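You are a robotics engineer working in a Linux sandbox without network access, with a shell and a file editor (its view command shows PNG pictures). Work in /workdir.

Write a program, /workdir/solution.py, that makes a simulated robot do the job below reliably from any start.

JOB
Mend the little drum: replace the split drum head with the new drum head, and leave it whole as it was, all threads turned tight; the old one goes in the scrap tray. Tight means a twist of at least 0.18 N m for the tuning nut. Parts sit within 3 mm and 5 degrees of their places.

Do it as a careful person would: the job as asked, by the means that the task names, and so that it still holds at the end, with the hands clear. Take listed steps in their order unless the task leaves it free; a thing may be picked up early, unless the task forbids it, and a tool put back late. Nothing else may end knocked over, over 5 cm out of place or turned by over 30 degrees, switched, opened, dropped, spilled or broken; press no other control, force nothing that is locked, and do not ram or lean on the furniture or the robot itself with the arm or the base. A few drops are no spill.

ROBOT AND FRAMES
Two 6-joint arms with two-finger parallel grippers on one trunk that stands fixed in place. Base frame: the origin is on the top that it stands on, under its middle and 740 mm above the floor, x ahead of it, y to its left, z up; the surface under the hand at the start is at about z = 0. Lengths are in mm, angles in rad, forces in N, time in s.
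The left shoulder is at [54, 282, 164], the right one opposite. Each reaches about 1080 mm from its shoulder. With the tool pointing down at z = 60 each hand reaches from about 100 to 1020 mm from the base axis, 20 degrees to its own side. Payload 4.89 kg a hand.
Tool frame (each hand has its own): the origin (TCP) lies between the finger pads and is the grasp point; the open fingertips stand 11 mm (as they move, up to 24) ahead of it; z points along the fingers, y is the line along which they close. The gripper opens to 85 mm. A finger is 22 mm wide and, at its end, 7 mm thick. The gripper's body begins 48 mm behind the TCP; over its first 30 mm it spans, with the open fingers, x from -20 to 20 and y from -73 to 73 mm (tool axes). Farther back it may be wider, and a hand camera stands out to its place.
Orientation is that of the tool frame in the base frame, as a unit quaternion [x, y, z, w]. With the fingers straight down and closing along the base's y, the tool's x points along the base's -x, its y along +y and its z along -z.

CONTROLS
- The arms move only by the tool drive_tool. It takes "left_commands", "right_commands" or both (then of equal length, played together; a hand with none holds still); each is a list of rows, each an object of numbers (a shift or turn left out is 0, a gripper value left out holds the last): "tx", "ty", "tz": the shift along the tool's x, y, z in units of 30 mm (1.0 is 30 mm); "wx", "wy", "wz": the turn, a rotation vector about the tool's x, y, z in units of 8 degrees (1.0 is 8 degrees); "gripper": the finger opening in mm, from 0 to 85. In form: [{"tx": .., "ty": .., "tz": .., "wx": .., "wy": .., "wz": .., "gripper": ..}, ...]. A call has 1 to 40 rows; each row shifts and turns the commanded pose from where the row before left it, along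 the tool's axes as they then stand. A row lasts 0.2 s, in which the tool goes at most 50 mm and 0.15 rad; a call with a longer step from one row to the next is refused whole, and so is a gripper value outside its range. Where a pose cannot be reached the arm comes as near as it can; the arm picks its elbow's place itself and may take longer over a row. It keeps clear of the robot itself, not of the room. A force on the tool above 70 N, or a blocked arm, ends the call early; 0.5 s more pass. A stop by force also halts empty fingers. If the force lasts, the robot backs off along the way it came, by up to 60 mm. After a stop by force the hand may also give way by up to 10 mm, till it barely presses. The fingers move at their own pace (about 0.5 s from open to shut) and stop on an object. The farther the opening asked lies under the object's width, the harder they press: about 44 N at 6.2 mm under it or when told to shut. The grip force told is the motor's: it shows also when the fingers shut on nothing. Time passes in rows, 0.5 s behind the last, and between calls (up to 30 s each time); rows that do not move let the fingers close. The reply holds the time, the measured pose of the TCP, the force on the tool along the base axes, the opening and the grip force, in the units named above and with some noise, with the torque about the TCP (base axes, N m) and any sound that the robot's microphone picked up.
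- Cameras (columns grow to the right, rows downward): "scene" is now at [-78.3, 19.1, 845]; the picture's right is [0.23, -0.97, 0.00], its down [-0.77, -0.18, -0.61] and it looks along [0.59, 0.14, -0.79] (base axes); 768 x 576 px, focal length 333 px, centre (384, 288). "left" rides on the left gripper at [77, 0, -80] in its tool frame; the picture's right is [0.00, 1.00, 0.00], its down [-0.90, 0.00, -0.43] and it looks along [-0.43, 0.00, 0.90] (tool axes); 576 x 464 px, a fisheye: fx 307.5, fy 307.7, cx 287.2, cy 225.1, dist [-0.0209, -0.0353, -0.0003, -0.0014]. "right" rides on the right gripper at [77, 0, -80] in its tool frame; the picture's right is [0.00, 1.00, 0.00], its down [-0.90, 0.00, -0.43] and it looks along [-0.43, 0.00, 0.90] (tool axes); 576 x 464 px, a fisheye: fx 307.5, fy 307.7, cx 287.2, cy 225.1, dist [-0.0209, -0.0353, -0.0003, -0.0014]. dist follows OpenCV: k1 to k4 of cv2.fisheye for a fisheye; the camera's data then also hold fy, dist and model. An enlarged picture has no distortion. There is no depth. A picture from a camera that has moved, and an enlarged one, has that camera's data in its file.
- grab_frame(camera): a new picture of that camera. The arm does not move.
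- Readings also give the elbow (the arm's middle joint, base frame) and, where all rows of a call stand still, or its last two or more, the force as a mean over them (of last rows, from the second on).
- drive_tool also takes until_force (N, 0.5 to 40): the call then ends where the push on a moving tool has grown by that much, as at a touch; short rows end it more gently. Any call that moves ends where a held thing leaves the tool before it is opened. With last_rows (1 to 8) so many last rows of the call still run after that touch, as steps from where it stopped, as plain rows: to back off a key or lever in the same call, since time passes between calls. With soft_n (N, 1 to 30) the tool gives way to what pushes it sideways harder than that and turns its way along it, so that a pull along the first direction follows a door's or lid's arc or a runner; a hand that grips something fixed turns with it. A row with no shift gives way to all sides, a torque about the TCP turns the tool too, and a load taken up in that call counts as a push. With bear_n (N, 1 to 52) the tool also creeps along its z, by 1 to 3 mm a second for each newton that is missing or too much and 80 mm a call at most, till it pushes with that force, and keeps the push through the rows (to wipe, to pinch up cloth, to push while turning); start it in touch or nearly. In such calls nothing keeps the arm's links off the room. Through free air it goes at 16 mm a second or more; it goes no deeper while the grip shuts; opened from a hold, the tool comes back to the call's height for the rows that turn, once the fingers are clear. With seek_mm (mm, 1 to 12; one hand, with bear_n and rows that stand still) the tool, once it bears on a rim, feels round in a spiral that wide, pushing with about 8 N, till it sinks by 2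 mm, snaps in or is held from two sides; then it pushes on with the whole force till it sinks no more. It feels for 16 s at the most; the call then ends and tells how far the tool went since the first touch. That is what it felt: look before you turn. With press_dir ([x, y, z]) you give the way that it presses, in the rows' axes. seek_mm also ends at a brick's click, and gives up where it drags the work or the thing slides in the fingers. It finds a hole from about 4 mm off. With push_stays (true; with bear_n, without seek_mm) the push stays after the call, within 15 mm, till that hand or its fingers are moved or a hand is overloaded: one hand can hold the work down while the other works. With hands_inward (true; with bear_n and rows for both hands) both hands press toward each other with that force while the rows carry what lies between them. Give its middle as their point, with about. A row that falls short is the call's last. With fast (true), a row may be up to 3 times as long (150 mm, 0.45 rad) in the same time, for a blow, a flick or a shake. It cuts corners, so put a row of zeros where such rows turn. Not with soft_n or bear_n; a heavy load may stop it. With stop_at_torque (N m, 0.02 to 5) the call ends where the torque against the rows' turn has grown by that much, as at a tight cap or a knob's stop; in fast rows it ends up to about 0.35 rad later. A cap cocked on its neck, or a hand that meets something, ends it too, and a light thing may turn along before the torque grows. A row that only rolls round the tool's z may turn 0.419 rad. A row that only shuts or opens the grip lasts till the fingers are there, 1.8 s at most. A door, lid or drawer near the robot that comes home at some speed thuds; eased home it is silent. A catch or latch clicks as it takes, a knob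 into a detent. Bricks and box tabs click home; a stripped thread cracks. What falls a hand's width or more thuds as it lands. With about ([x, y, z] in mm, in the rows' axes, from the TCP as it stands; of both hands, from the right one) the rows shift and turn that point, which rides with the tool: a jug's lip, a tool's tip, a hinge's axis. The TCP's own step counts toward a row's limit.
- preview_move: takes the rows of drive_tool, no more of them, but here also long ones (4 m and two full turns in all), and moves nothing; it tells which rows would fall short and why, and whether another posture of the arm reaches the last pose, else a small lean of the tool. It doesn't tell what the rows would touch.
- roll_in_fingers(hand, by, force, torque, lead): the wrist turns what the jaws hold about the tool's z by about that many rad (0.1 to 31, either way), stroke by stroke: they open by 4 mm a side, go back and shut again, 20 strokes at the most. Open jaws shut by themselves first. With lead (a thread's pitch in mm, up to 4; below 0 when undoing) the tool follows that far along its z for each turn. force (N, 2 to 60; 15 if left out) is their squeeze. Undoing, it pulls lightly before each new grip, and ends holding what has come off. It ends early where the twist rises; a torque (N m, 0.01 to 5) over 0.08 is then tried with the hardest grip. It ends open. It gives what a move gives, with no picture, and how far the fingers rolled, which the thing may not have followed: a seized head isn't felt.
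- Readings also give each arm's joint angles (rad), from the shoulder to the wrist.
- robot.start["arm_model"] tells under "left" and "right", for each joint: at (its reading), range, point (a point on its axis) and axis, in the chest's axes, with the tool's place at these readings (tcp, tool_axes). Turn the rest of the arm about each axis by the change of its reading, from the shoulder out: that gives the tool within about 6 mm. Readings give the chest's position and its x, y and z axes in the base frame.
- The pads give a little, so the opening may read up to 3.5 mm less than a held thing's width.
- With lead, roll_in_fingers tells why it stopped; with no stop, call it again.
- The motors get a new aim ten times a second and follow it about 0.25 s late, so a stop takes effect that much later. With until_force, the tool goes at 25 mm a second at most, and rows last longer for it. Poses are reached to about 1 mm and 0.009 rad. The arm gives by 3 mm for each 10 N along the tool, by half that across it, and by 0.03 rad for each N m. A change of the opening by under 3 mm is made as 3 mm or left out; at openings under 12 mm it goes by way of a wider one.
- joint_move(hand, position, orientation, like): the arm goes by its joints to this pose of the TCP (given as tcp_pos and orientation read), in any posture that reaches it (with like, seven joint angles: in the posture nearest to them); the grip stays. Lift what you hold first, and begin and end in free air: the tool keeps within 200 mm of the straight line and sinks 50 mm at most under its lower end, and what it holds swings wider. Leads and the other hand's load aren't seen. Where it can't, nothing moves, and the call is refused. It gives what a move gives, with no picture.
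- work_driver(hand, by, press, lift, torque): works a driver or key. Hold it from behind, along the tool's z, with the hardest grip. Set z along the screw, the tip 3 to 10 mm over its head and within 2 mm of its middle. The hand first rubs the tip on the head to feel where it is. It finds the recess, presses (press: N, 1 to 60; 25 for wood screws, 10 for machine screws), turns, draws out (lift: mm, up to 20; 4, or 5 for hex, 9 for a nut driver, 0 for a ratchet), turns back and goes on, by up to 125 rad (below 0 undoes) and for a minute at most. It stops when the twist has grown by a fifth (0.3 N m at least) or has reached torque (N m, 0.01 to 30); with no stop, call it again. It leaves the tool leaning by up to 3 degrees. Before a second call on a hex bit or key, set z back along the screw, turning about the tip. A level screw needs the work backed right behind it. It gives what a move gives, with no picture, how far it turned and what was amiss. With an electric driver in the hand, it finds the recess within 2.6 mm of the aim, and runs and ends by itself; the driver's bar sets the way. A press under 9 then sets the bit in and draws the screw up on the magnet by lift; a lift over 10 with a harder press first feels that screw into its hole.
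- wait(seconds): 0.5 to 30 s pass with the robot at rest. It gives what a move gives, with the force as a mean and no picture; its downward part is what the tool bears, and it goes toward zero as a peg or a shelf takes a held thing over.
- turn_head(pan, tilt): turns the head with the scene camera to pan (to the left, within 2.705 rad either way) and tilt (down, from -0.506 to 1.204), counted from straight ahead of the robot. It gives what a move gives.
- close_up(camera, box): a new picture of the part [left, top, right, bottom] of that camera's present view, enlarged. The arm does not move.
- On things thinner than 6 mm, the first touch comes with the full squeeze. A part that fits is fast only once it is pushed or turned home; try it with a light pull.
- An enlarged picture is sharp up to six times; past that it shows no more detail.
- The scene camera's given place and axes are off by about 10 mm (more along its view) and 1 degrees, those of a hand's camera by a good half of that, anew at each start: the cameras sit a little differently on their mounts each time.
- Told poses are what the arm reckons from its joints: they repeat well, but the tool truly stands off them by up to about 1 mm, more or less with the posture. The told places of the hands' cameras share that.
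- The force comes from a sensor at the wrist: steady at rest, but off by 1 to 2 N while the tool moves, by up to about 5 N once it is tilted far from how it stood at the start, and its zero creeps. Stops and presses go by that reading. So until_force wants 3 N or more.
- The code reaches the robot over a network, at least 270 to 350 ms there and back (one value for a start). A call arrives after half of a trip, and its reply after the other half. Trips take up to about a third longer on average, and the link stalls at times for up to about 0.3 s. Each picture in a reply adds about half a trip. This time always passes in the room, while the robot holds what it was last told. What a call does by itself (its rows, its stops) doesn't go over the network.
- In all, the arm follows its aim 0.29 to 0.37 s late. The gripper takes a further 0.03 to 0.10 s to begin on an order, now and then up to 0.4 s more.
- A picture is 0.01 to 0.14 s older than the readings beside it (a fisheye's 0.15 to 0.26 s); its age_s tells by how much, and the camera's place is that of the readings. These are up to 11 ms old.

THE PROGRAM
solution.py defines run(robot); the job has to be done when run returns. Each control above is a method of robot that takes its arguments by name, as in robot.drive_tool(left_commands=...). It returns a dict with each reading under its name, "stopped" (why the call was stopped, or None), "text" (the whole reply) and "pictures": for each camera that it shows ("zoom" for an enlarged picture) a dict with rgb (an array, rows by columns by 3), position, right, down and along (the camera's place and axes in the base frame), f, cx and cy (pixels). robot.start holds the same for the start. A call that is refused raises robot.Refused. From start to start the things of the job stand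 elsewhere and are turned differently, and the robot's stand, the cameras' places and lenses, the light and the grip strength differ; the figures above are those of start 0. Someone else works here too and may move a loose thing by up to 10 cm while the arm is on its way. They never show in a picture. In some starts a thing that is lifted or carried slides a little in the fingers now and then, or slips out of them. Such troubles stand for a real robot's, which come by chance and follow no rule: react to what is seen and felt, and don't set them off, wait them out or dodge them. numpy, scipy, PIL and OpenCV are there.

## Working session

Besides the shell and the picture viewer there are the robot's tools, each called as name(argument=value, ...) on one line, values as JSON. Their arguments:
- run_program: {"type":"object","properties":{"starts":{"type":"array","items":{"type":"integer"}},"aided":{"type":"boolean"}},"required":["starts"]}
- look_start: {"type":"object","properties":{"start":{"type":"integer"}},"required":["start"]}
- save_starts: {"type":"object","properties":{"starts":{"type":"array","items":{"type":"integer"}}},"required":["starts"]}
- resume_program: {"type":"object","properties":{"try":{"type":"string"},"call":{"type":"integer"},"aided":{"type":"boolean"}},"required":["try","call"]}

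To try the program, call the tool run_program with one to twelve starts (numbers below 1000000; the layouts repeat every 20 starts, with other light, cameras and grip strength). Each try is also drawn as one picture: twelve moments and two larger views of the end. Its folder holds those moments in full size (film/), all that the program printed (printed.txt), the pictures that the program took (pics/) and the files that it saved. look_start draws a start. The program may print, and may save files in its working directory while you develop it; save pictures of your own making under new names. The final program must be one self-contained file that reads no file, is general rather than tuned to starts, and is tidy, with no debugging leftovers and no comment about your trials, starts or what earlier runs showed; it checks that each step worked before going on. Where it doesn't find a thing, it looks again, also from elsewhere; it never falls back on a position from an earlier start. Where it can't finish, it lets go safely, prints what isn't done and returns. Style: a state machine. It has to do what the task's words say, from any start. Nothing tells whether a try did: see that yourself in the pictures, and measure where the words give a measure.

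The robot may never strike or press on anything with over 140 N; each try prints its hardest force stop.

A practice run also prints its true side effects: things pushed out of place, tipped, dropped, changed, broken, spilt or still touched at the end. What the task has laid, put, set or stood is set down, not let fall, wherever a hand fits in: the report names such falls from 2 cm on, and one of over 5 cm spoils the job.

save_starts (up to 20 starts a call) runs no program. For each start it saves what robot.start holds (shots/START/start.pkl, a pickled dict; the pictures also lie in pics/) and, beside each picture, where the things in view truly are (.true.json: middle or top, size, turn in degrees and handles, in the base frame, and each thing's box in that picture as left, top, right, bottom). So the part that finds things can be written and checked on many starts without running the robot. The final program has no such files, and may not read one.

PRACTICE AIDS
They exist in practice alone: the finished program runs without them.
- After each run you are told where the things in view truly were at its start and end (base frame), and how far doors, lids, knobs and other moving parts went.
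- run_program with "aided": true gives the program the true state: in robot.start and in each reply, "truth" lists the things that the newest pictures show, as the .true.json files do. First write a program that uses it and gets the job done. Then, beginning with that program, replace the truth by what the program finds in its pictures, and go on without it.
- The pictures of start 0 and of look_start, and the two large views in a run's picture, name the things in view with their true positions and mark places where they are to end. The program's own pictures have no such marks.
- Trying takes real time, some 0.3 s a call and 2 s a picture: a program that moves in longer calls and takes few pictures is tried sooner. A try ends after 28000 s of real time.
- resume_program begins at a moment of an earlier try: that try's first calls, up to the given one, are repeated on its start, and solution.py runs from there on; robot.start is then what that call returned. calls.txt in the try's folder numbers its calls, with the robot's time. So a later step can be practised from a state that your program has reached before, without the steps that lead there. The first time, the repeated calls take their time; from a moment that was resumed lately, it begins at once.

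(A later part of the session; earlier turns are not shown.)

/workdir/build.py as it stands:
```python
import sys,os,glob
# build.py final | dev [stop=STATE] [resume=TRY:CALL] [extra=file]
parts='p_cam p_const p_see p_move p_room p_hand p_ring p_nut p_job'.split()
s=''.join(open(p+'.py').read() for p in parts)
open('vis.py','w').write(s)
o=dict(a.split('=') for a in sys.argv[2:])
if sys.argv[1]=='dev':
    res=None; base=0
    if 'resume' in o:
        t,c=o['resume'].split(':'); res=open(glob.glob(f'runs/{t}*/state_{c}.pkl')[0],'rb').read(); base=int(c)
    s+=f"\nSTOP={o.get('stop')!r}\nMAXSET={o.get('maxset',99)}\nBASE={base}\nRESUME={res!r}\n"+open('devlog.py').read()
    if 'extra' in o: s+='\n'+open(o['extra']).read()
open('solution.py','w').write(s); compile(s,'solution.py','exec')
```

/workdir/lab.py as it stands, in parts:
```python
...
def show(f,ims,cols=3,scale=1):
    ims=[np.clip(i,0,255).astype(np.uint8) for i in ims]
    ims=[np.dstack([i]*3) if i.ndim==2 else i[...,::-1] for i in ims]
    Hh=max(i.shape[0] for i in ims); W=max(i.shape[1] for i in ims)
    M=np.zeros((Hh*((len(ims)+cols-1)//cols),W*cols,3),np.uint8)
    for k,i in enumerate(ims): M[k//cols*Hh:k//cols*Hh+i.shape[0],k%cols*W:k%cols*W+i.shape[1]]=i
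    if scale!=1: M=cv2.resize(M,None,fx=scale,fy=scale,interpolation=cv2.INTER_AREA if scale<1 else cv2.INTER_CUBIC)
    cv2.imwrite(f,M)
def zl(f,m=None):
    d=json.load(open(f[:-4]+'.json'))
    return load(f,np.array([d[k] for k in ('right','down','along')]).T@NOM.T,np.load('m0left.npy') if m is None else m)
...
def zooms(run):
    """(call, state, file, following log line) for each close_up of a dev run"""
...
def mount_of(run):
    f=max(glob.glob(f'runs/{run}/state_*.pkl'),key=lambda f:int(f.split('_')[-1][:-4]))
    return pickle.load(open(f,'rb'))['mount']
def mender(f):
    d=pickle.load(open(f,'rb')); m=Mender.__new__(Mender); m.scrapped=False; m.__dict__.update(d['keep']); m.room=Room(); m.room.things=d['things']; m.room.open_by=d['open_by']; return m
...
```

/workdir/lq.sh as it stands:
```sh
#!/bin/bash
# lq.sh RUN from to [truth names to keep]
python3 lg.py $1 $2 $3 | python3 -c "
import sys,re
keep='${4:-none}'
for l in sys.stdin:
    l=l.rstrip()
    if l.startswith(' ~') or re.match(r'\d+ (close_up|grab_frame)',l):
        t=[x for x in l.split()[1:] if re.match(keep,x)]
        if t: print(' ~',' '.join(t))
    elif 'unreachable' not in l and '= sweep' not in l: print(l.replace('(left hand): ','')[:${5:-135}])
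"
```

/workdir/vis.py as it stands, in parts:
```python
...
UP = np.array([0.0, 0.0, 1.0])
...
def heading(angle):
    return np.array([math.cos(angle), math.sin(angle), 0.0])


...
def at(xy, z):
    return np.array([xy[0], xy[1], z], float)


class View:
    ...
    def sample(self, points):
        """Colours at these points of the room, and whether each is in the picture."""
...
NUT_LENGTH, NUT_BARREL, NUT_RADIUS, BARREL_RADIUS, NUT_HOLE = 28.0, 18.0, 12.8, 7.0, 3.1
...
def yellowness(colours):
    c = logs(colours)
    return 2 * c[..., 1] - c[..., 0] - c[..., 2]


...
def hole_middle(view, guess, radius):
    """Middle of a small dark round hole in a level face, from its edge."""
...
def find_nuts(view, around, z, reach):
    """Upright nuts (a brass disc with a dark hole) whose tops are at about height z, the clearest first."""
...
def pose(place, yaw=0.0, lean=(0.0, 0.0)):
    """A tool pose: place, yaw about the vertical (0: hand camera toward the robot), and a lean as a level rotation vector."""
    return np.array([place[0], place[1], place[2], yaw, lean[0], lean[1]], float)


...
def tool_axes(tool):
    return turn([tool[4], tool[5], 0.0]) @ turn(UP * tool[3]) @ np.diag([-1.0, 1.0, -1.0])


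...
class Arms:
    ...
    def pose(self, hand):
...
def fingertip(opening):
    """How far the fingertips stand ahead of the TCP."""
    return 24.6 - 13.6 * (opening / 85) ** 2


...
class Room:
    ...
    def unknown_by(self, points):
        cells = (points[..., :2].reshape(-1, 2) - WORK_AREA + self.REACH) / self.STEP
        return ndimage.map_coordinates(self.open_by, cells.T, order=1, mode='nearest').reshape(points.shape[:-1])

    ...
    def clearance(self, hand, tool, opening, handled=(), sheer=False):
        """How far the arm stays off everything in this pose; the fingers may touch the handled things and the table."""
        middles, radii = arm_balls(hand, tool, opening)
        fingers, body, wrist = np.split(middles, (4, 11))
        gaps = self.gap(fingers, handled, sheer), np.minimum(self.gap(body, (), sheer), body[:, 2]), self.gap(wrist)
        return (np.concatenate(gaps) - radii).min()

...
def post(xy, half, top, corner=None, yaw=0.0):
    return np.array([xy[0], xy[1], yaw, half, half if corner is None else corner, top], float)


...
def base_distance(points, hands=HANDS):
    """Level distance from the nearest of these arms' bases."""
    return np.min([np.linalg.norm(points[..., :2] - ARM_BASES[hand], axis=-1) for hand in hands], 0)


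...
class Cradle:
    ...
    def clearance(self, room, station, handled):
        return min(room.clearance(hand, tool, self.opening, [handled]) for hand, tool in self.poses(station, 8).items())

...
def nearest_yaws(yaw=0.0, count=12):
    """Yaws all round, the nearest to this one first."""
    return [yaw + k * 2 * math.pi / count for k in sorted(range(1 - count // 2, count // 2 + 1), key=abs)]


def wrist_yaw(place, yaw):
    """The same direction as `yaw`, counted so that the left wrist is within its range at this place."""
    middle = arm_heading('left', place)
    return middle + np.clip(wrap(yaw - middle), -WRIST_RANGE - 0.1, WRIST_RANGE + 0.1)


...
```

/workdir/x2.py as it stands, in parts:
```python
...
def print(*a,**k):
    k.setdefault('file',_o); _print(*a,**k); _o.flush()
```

```bash
cd /workdir && python3 build.py final && cat > t18.py <<'E'
from lab import *
ims=[]
for run,calls in (('031_start5',(78,114)),('031_start16',(78,231)),('031_start3',(136,139,142)),('031_start9',(171,174)),('031_start8',(154,157)),('031_start10',(191,))):
  for call in calls:
    z=min(zooms(run),key=lambda x:abs(x[0]-call) if x[0]>=call else 99); print(run,z[:3],z[3][:100])
    v=zl(z[2],mount_of(run)); ims.append(cv2.resize(v.rgb,(420,int(420*v.rgb.shape[0]/v.rgb.shape[1])),interpolation=cv2.INTER_AREA))
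show('v/a.png',ims,4)
E
python3 t18.py;  ./lq.sh 031_start10 188 215 tuning 140 | grep -v settle; ./lq.sh 031_start16 220 250 tuning 140 | grep -v settle
```

```text
031_start5 (80, 'nuts_off', 'runs/031_start5/pics/100_zoom.png')    = locate [array([351.37,  93.18, 116.  ]), 0.0, '']
031_start5 (114, 'nuts_off', 'runs/031_start5/pics/142_zoom.png')    = locate [array([354.52,  92.48, 115.86]), 0.0, '']
031_start16 (81, 'nuts_off', 'runs/031_start16/pics/101_zoom.png')    = locate [array([282.66,  39.39, 115.99]), 0.0, '']
031_start16 (231, 'nuts_off', 'runs/031_start16/pics/271_zoom.png')    = locate [array([284.81,  39.19, 115.85]), 0.0, '']
031_start3 (136, 'nuts_off', 'runs/031_start3/pics/168_zoom.png')    = locate [array([315.91, 158.38, 116.04]), 0.0, '']
031_start3 (139, 'nuts_off', 'runs/031_start3/pics/171_zoom.png') 141 t=294.9 hover>travel>_fo2 n=9 l [239.5 256.3 198.9  -0.9] F=[0.5, 0.2, 0.5] M=[-0.04, 0.08, 0.01
031_start3 (142, 'nuts_off', 'runs/031_start3/pics/174_zoom.png')    = find_loose_nut [array([248.59, 274.16,   9.7 ]), array([-0.57, -0.81,  0.16])]
031_start9 (171, 'nuts_off', 'runs/031_start9/pics/205_zoom.png') 173 t=356.6 hover>travel>_fo2 n=12 l [435.9  215.7  110.    -1.23] F=[0.2, -0.4, 0.3] M=[0.07, 0.04,
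031_start9 (174, 'nuts_off', 'runs/031_start9/pics/209_zoom.png')    = find_loose_nut [array([434.14, 223.13,   0.  ]), array([0., 0., 1.])]
031_start8 (154, 'nuts_off', 'runs/031_start8/pics/187_zoom.png')    = locate [array([196.39, 112.66, 115.62]), 0.0, '']
031_start8 (157, 'nuts_off', 'runs/031_start8/pics/190_zoom.png') 158 unreachable {'left': array([193., 366., 199.,   0.])}
031_start10 (191, 'nuts_off', 'runs/031_start10/pics/229_zoom.png') 193 t=443.3 hover>travel>_fo2 n=6 l [546.6 260.4 369.   -0. ] F=[0.5, -0.8, -0.4] M=[0.14, 0.09, 0.0
 = locate [([387.34, 128.98, 116.2 ]), 0.0, '']
 = see_hoop_on_drum [(0.2), {0: ([490.99, 145.77, 127. ]), 1: ([320.55, 209.99, 127. ]), 2: ([350.05, 30.82, 127. ])}, {}]
190 travel>_fo2 l 506.8 261.4 216.6 -0.00 F 0.4 -1.3 -0.1 M 0.18 0.06 -0.01 w 85.0
193 travel>_fo2 l 546.6 260.4 369.0 -0.00 F 0.5 -0.8 -0.4 M 0.14 0.09 0.01 w 85.0
196 travel>_fo2 l 546.6 380.4 370.7 0.01 F 0.6 -1.5 -0.1 M 0.22 0.08 0.00 w 85.0
199 travel>_fo2 l 442.4 189.8 210.7 0.00 F 0.6 -0.3 0.6 M 0.03 0.09 0.01 w 85.0
 = find_loose_nut [([443.31, 199.52, 102. ]), ([0., 0., 1.])]
202 travel>_fo2 l 443.1 199.6 168.9 1.04 F 0.6 -1.1 0.5 M 0.16 0.09 0.00 w 46.4
205 come_down>_fo2 l 443.2 199.3 144.1 1.05 F 0.6 -1.6 1.0 M 0.23 0.09 -0.01 w 46.4
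 ~ tuningn[441,195,130]y97t0
206 pick>grip l 443.3 199.3 144.2 1.05 F 0.4 -1.2 0.8 M 0.17 0.07 0.02 w 25.4
 ~ tuningn[360,641,14]y130t0 tuningn[476,280,43]y37t1
208 travel>_fo2 l 479.9 280.5 57.3 0.01 F 0.5 -0.4 -0.1 M 0.06 0.07 0.02 w 25.4
 ~ tuningn[476,279,20]y36t1
209 put>_fo2 l 479.7 279.4 34.1 -0.00 F -0.3 -0.8 -0.7 M 0.13 -0.03 0.01 w 25.4
 ~ tuningn[476,279,14]y33t0
210 leave>grip l 479.6 279.4 34.0 -0.00 F -0.5 -0.8 0.1 M 0.12 -0.05 0.01 w 46.4
211 leave>_fo2 l 480.0 279.5 79.9 -0.00 F 0.2 -0.6 -0.5 M 0.10 0.05 -0.01 w 46.4
!!!!! setback the nut has slipped out of the fingers
212 leave>grip l 480.1 279.5 79.7 -0.00 F 0.2 -0.6 -0.5 M 0.10 0.03 -0.01 w 46.4
213 leave>_fo2 l 480.4 279.6 124.4 -0.00 F 0.7 -0.3 -0.5 M 0.06 0.12 -0.01 w 46.4
##### nuts_off 215
 ~ tuningn[251,-60,119]y-163t0
223 travel>_fo2 l 343.9 35.4 200.1 1.07 F -0.2 -0.3 -0.1 M 0.04 -0.05 0.01 w 34.4
224 travel>_fo2 l 343.8 35.0 200.0 1.07 F -0.1 -0.6 -0.3 M 0.07 -0.04 0.00 w 19.6
DROP 1 [343.8 35. 200. ]
!!!!! setback injected drop
225 leave>grip l 343.8 35.0 200.0 1.07 F -0.1 -0.2 -0.3 M 0.02 -0.04 0.01 w 46.3
226 leave>_fo2 l 344.0 34.9 245.2 1.07 F -0.1 -0.2 -0.4 M 0.03 -0.02 -0.01 w 46.3
##### nuts_off 228
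230 travel>_fo2 l 322.1 39.6 317.3 0.00 F 0.4 -0.7 -0.3 M 0.09 0.05 0.01 w 85.3
 = locate [([284.81, 39.19, 115.85]), 0.0, '']
 = see_hoop_on_drum [(-0.15), {0: ([387.84, 59.47, 127. ]), 1: ([215.61, 118.16, 127. ]), 2: ([250.97, -62.61, 127. ])}, {2: ([250.97, -62.6
233 travel>_fo2 l 251.0 -62.7 165.1 -3.30 F 0.0 -0.3 -0.2 M 0.06 0.00 0.01 w 40.0
235 come_down>_fo2 l 251.4 -62.8 141.6 -3.29 F 0.0 -0.4 0.1 M 0.06 -0.01 0.03 w 40.0
 ~ tuningn[251,-62,119]y-165t0
236 unscrew>grip l 252.1 -61.9 142.1 -3.29 F 0.1 4.4 0.9 M 0.13 0.00 0.03 w 23.9
 ~ tuningn[579,480,14]y129t0 tuningn[252,-62,119]y-159t0
237 _un2>unscrew l 251.7 -63.0 141.8 1.42 F 0.3 -0.7 -0.2 M 0.08 0.02 0.03 w 24.8
 ~ tuningn[420,579,14]y111t0
238 unscrew>regrip l 251.7 -63.1 141.9 -3.29 F -0.6 -0.8 0.0 M 0.12 -0.09 0.01 w 34.9
 ~ tuningn[251,-62,119]y-159t0
239 _un2>unscrew l 251.1 -62.1 143.0 1.42 F -0.3 -0.5 -0.1 M 0.11 -0.02 -0.01 w 24.8
240 unscrew>regrip l 251.2 -62.2 143.5 -3.29 F 0.2 -0.8 -0.3 M 0.12 0.03 0.01 w 34.9
241 _un2>unscrew l 250.9 -62.5 143.3 1.43 F 0.1 -0.6 -0.2 M 0.08 -0.03 0.02 w 24.8
242 unscrew>regrip l 251.0 -62.6 143.4 -3.29 F -0.1 -0.3 -0.3 M 0.04 -0.01 0.01 w 34.9
243 _un2>unscrew l 250.6 -62.0 143.7 1.43 F -0.3 2.7 -0.3 M 0.09 -0.04 0.02 w 24.8
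244 unscrew>regrip l 250.9 -62.8 145.0 -3.30 F 0.2 -0.3 0.0 M 0.03 0.02 0.01 w 34.9
 ~ tuningn[257,-43,119]y-157t0
245 _un2>unscrew l 250.4 -64.6 144.6 1.43 F -0.2 -1.2 -1.2 M 0.05 -0.01 0.01 w 18.1 ST 16 the held thing left the tool;
!!!!! setback the hand was stopped at the nut: stopped in row 16 the held thing left the tool; the commanded pose is now the measured one
246 leave>grip l 250.4 -64.6 144.6 1.43 F 0.3 -0.3 -0.4 M 0.03 0.04 0.02 w 46.1
247 leave>_fo2 l 250.0 -64.2 189.6 1.43 F -0.5 -0.1 -0.5 M 0.01 -0.10 0.00 w 46.1
##### nuts_off 249
```

View /workdir/v/a.png

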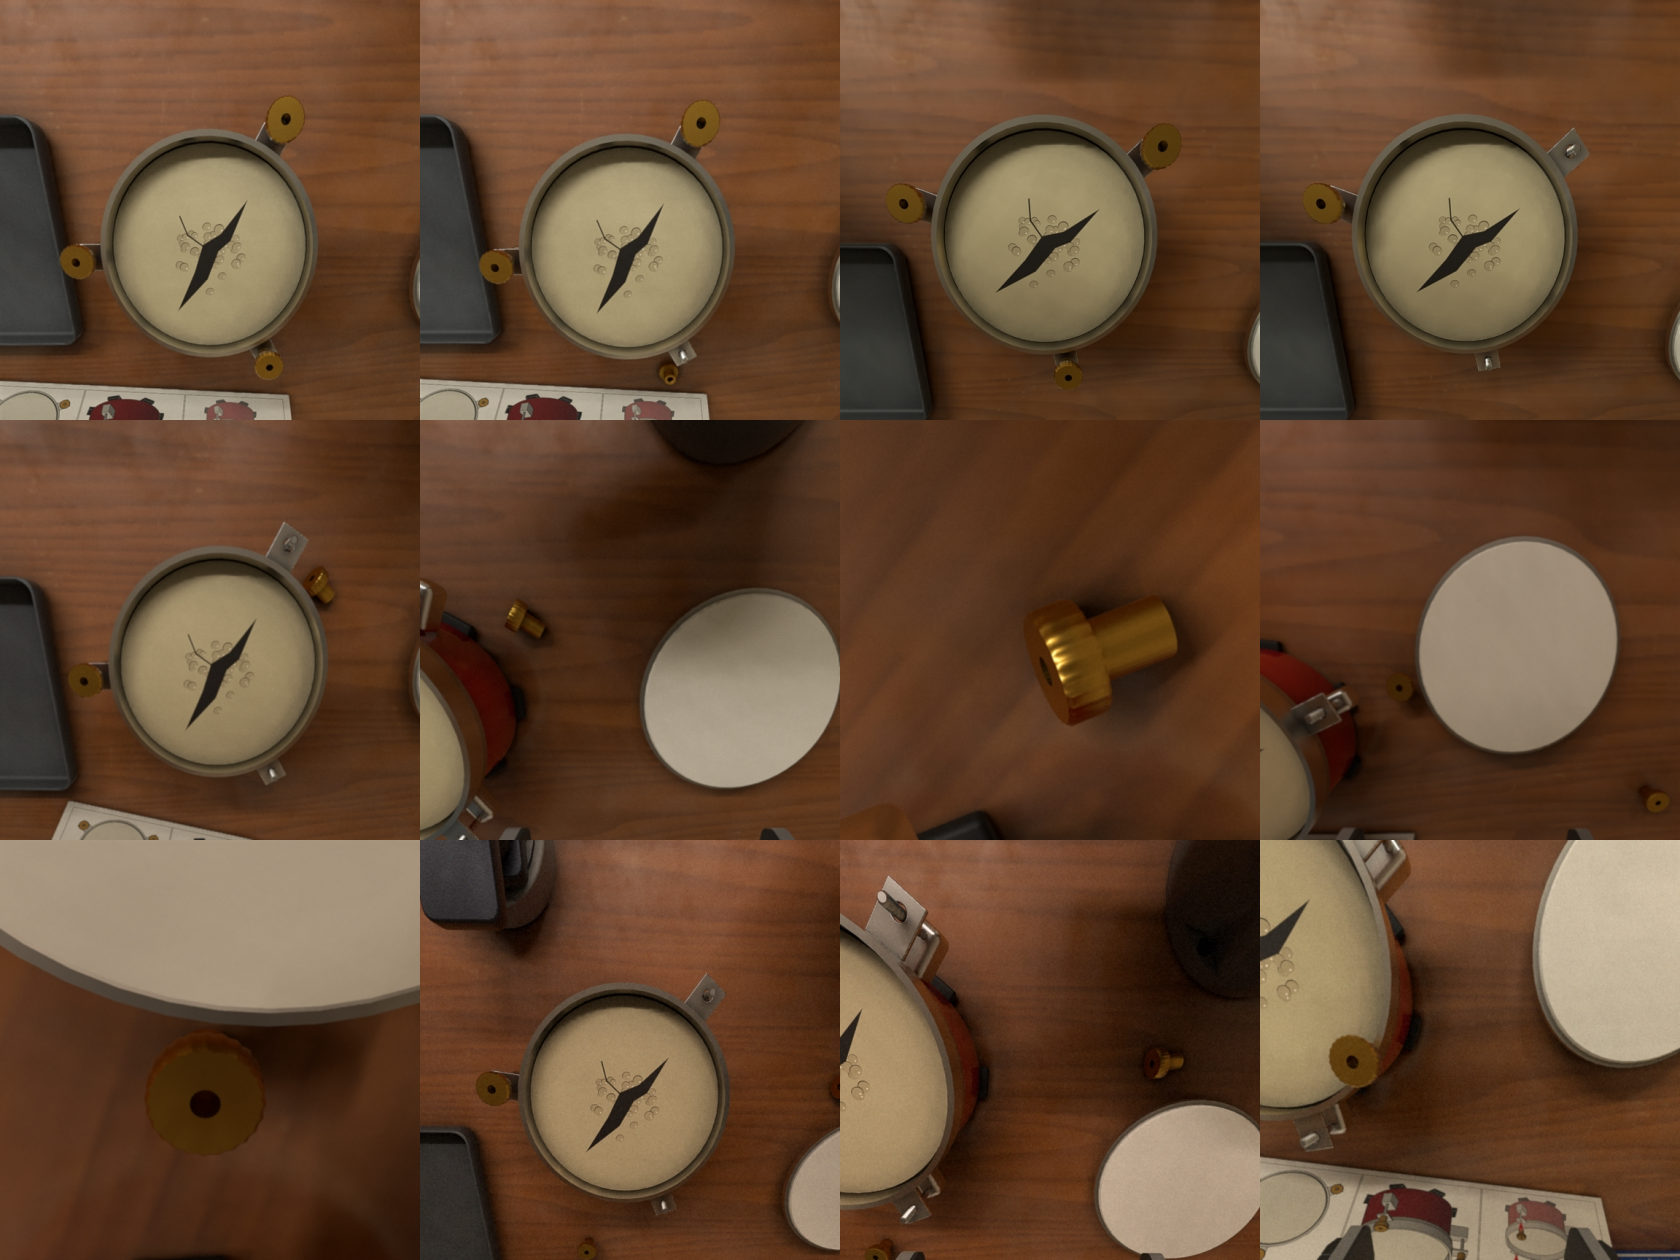

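```bash
cd /workdir && ./lq.sh 031_start8 152 192 tuning 120 | head -30; grep -E "^1(4[0-4]) " runs/031_start3/log.txt | cut -c1-140; cat t17.py; cat > t18.py <<'E'
from lab import *
np.set_printoptions(suppress=True,precision=2,linewidth=200)
z=[x for x in zooms('031_start5') if x[0]==114][0]; v=zl(z[2],mount_of('031_start5'))
for n in find_nuts(v,np.array([354.5,92.5,127]),127,125): print(n,hole_middle(v,n,NUT_HOLE)[1])
rs=[]
for d in sorted(glob.glob('runs/030_*')):
    run=d.split('/')[1]; m=mount_of(run); txt=open(d+'/log.txt').read()
    for z in zooms(run)[::2]:
        ls=[l for l in txt.split(f'\n{z[0]} close_up')[1].split('\n')[:4] if 'see_hoop_on_drum' in l]
        if not ls: continue
        st=np.array([[float(t) for t in x.split(',')] for x in re.findall(r'array\(\[([^\]]*)\]',ls[0])]); v=zl(z[2],m)
        rs+=[hole_middle(v,n,NUT_HOLE)[1] for n in st[3:]]
print(np.percentile(rs,[0,5,50,95,100]))
ims=[]
for z in zooms('031_start8'):
    if 157<z[0]<192:
        v=zl(z[2],mount_of('031_start8')); ims.append(cv2.resize(v.rgb,(400,int(400*v.rgb.shape[0]/v.rgb.shape[1])))); print(z[:3],v.place)
show('v/a.png',ims,4)
E
python3 t18.py
```

```text
153 travel>_fo2 l 233.3 112.6 318.2 -0.01 F 0.9 0.2 1.1 M -0.02 0.15 0.01 w 85.2
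 = locate [([196.39, 112.66, 115.62]), 0.0, '']
 = see_hoop_on_drum [(-0.38), {0: ([293.59, 152.39, 127. ]), 1: ([113.33, 176.9 , 127. ]), 2: ([181.95, 8.69, 127. ])}, 
156 travel>_fo2 l 258.2 251.4 216.7 0.00 F 0.4 -0.5 1.3 M 0.08 0.04 0.00 w 85.2
173 travel>_fo2 l 357.3 252.9 370.0 0.00 F 1.0 -0.3 0.6 M 0.03 0.15 0.02 w 85.2
176 travel>_fo2 l 337.3 299.8 370.0 -0.01 F 1.2 0.2 0.8 M -0.02 0.15 0.00 w 85.2
179 travel>_fo2 l 267.5 60.0 370.2 0.01 F 0.5 0.8 0.7 M -0.15 0.09 0.00 w 85.2
182 travel>_fo2 l 548.0 379.8 368.1 -0.01 F 0.2 0.1 0.6 M -0.04 0.02 0.00 w 85.2
185 travel>_fo2 l 547.6 99.6 369.6 0.01 F 0.2 0.5 0.7 M -0.10 0.02 -0.01 w 85.2
188 travel>_fo2 l 265.6 -178.9 369.8 -0.00 F 1.0 0.4 0.6 M -0.07 0.15 0.01 w 85.2
191 travel>_fo2 l 528.5 -200.5 369.2 -0.00 F 0.2 0.2 0.6 M -0.07 0.02 0.01 w 85.2
!!!!! setback a tuning nut is not to be found
141 t=294.9 hover>travel>_fo2 n=9 l [239.5 256.3 198.9  -0.9] F=[0.5, 0.2, 0.5] M=[-0.04, 0.08, 0.01] w=85.1  
142 close_up 
143 unreachable {'left': array([243.88, 267.43,  23.28,   0.96])}
144 unreachable {'left': array([243.88, 267.43,  23.28,   0.96])}
from lab import *
np.set_printoptions(precision=1,suppress=True,linewidth=200)
for s,xy,ang in ((0,(504,105),-102-90),(2,(361,198),123-90),(3,(262,1),15),(9,(592,110),None),(14,(599,175),0),(15,(341,262),125),(18,(174,305),32),(19,(134,246),None),(11,(125,-37),135)):
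    run=f'029_start{s}'; m=mender(max(glob.glob(f'runs/{run}/state_*.pkl'),key=lambda f:int(f.split('_')[-1][:-4])))
    place=at(xy,0); along=math.radians(ang or 0)
    yaws = sorted(nearest_yaws(along, 16), key=lambda yaw: abs(math.sin(2 * (yaw - along))))
    best=[max(m.room.clearance('left',finger_grip(place + heading(yaw) * 9 * pitch + UP * 7, yaw, pitch, 2 * NUT_RADIUS),42,['nuts']) for yaw in yaws) for pitch in (0,.3,.55,-.4,-.8)]
    print(s,'unknown',m.room.unknown_by(place).round(),'floor',m.floor_under(place)[0],np.array(best))
[262.55 143.31 127.  ] 3.1727201103102285
[356.39 -12.48 127.  ] 3.1234529914471234
[457.83 131.98 127.  ] 2.324083548950944
[440.51 131.5  127.  ] 3.4983318923032733
[2.91 2.99 3.16 3.27 3.29]Traceback (most recent call last):
  File "/workdir/t18.py", line 18, in <module>
    show('v/a.png',ims,4)
    ~~~~^^^^^^^^^^^^^^^^^
  File "/workdir/lab.py", line 12, in show
    Hh=max(i.shape[0] for i in ims); W=max(i.shape[1] for i in ims)
ValueError: max() iterable argument is empty
```

View /workdir/v/a.png

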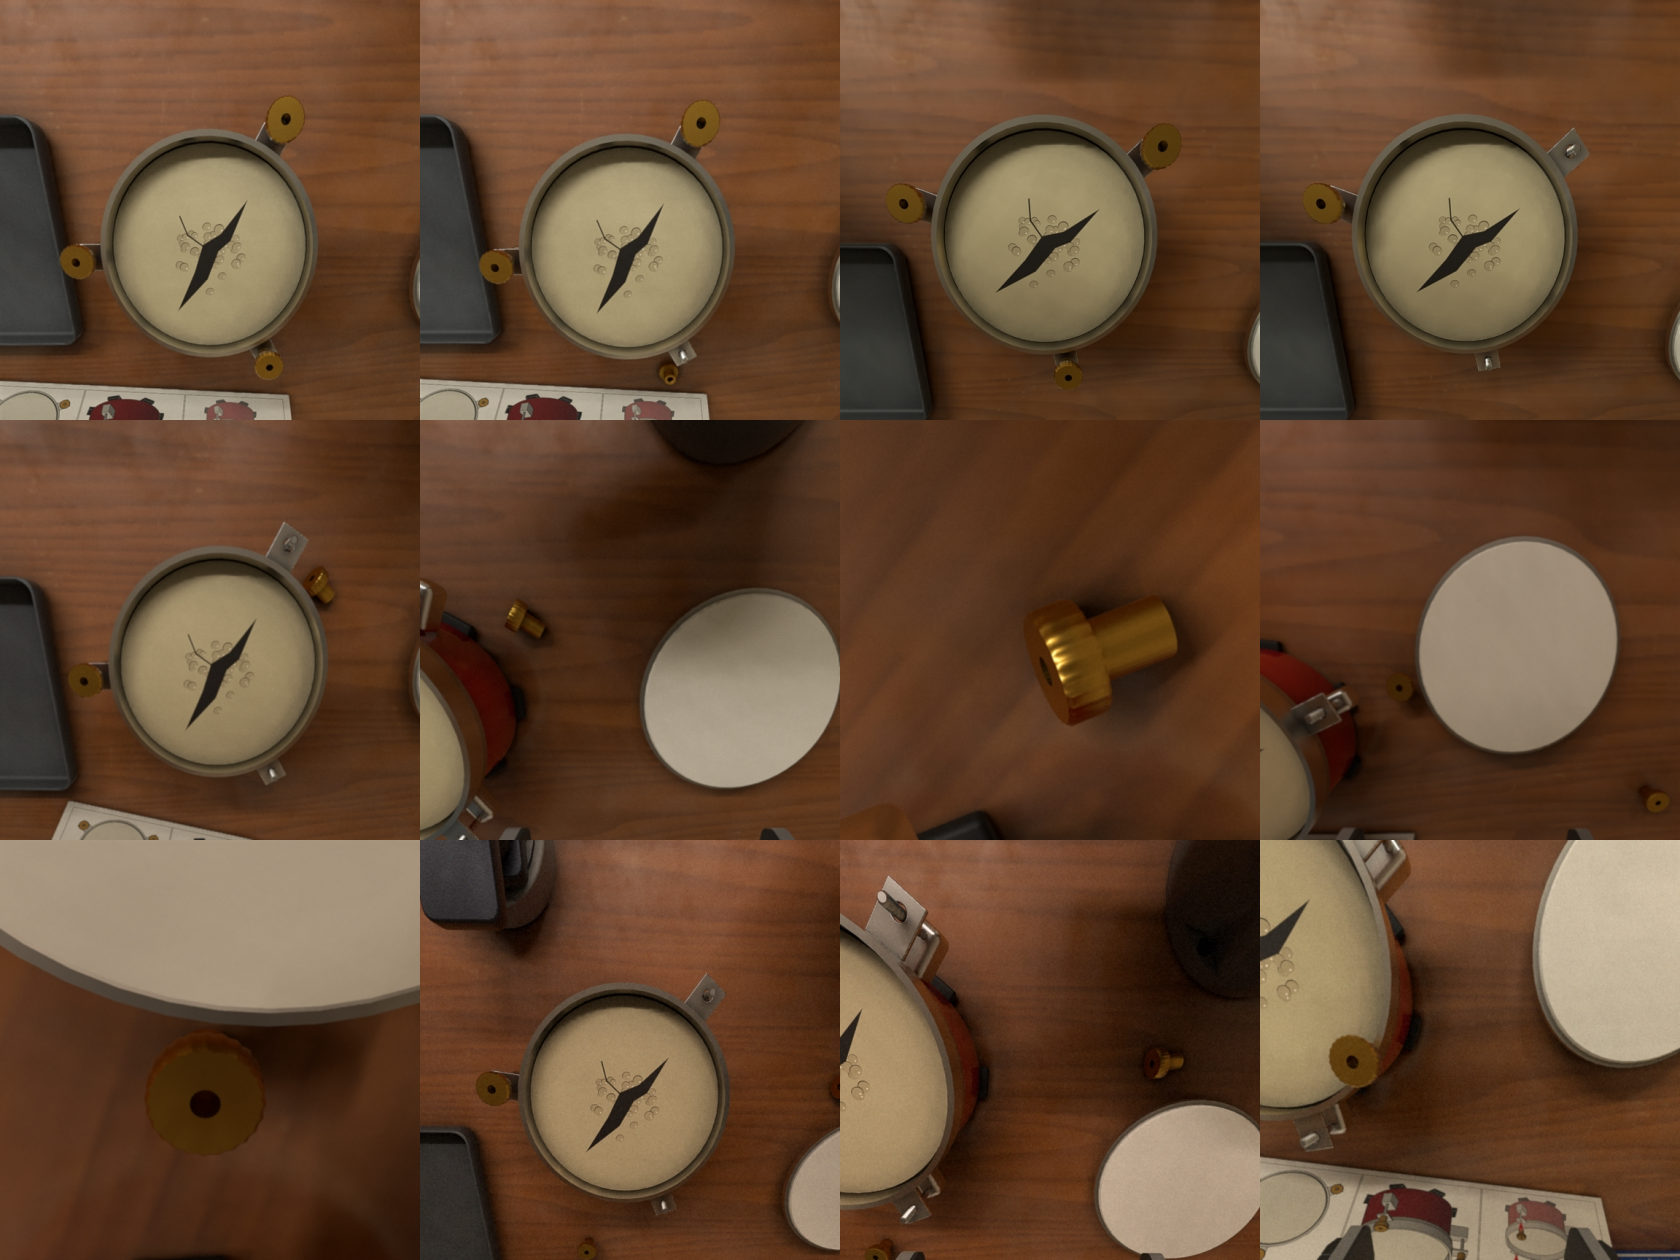

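```bash
cd /workdir && cat > t20.py <<'E'
from lab import *
np.set_printoptions(precision=0,suppress=True,linewidth=200)
cases=[('029',0,(504,105),-192),('029',2,(361,198),33),('029',3,(262,1),15),('029',9,(592,110),0),('029',14,(599,175),0),('029',15,(341,262),125),('029',18,(174,305),32),('029',19,(134,246),0),('029',11,(125,-37),135),('031',3,(241,262),-125),('031',8,(188,364),131),('031',9,(434,223),0)]
for r,s,xy,ang in cases:
    run=f'{r}_start{s}'; m=mender(max(glob.glob(f'runs/{run}/state_*.pkl'),key=lambda f:int(f.split('_')[-1][:-4]))); m.room.things.pop('hoop',None)
    place=at(xy,0); along=math.radians(ang); out=[]
    for gone in (0,1):
        if gone: m.room.things['new head']=[post(m.new_head,52,43)]
        yaws = nearest_yaws(along, 16)
        def g(yaw,pitch,side):
            tips=place + heading(yaw) * 9 * pitch + UP * (7+14*abs(side))
            t=pose(tips,wrist_yaw(tips,yaw),pitch*np.cross(heading(yaw),UP)+side*heading(yaw))
            return t-pose(tool_axes(t)[:,2]*fingertip(25.6))
        out.append(np.array([max(m.room.clearance('left',g(yaw,pitch,0),42,['nuts']) for yaw in yaws) for pitch in (0,.3,.55,-.4,-.8)]))
        out.append(np.array([max(m.room.clearance('left',g(yaw,pitch,sd),42,['nuts']) for yaw in yaws for sd in(-.3,.3)) for pitch in (0,.3,.55,-.4,-.8)]))
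    print(r,s,'unk',m.room.unknown_by(place).round(),'drum',round(np.linalg.norm(place[:2]-m.drum[:2])),'base',base_distance(place,['left']).round(),*out)
E
python3 t20.py; cat > t18.py <<'E'
from lab import *
np.set_printoptions(suppress=True,precision=2,linewidth=200)
def rim(v,n):
    spokes=np.array([heading(k*math.pi/8) for k in range(16)])
    return np.sort(yellowness(v.sample(n+spokes[:,None]*np.linspace(9,11,5)[:,None])[0]).mean(1))[2]
z=[x for x in zooms('031_start5') if x[0]==114][0]; v=zl(z[2],mount_of('031_start5'))
for n in find_nuts(v,np.array([354.5,92.5,127]),127,125): print(n,rim(v,n))
rs=[];cal=[]
for d in sorted(glob.glob('runs/030_*')+glob.glob('runs/026_*')):
    run=d.split('/')[1]; m=mount_of(run); txt=open(d+'/log.txt').read(); zs=zooms(run)
    for z in zs[::2]:
        ls=[l for l in txt.split(f'\n{z[0]} close_up')[1].split('\n')[:4] if 'see_hoop_on_drum' in l]
        if not ls: continue
        st=np.array([[float(t) for t in x.split(',')] for x in re.findall(r'array\(\[([^\]]*)\]',ls[0])]); v=zl(z[2],m)
        rs+=[rim(v,n) for n in st[3:]]
    mid=mender(sorted(glob.glob(d+'/state_*.pkl'),key=lambda f:int(f.split('_')[-1][:-4]))[1]).drum
    for z in zs[:4]:
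        v=zl(z[2],np.zeros(6)); cal+=[(rim(v,n),hole_middle(v,n,NUT_HOLE)[1]) for n in find_nuts(v,at(mid,127),127,150) if abs(np.linalg.norm(n[:2]-mid[:2])-105)<20]
print(np.percentile(rs,[0,5,50,95,100]),len(rs)); print(np.percentile(cal,[0,2,5,50,95,100],axis=0).T,len(cal))
E
python3 t18.py
```

```text
029 0 unk 55.0 drum 129 base 544.0 [-25. -10.  -9. -13.  -3.] [-5.  8.  2.  0.  3.] [-25. -10.  -9. -13.  -3.] [-5.  8.  2.  0.  3.]
029 2 unk 220.0 drum 171 base 374.0 [-17. -18. -22. -20. -25.] [-17. -16. -15. -15. -23.] [ 7.  9. -3.  4. -0.] [17. 11.  2.  3.  2.]
029 3 unk 233.0 drum 165 base 465.0 [ 0. -2. -7. -3. -7.] [ 1.  0. -3.  0. -1.] [ 0. -2. -7. -3. -7.] [ 1.  0. -3.  0. -1.]
029 9 unk 38.0 drum 113 base 616.0 [-23. -31. -24. -29. -25.] [-21. -23. -13. -13. -13.] [-23. -31. -24. -29. -25.] [-21. -23. -13. -13. -13.]
029 14 unk 16.0 drum 205 base 592.0 [-21. -12. -17. -20. -17.] [-18. -12.  -7. -18.  -8.] [-21. -12. -17. -20. -17.] [-18. -12.  -7. -18.  -8.]
029 15 unk 231.0 drum 131 base 322.0 [-21.   6.  -2. -10.  -6.] [-2. 12.  5.  2.  4.] [-21.   6.  15. -10.   8.] [-2. 12. 16.  5. 15.]
029 18 unk 234.0 drum 269 base 162.0 [-30. -12. -12. -11.  -2.] [-10.   3.   3.   1.   2.] [-30. -12.   8.  -3.  29.] [-8.  7. 24. 21. 25.]
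029 19 unk 203.0 drum 147 base 189.0 [-30. -16. -18. -15. -18.] [-10. -11. -19. -13. -12.] [-30. -16. -18. -15. -18.] [-10. -11. -19. -13. -12.]
029 11 unk 163.0 drum 111 base 462.0 [-23.  -2.  -2.  -6.  -1.] [-18.   1.   1.  -0.   1.] [-23.  -2.  -2.  -6.  -1.] [-18.   1.   1.  -0.   1.]
031 3 unk 272.0 drum 128 base 240.0 [-29. -18. -12. -15.   2.] [ -1.  -4. -11.   0.   4.] [-29. -18.  -6. -15.   2.] [-1. -4. -4.  0.  7.]
031 8 unk 226.0 drum 251 base 140.0 [-30. -12. -12. -12.  -8.] [-10.  -8. -10.   2. -12.] [-30. -12.   6. -12.   2.] [-8. -8.  8.  2.  9.]
031 9 unk 191.0 drum 145 base 423.0 [-16.  -5. -12. -10. -16.] [  4.  -1. -10.  -3. -17.] [-16.  10.   2.  -1.  -5.] [ 4. 19. 10. 11.  8.]
[262.55 143.31 127.  ] 0.6761403
[356.39 -12.48 127.  ] 0.7282661
[457.83 131.98 127.  ] 0.03304901
[440.51 131.5  127.  ] 0.054978706
[0.63 0.66 0.76 0.87 0.91] 282
[[0.54 0.6  0.62 0.75 0.86 0.92]
 [2.75 2.88 2.93 3.17 3.31 3.55]] 288
```

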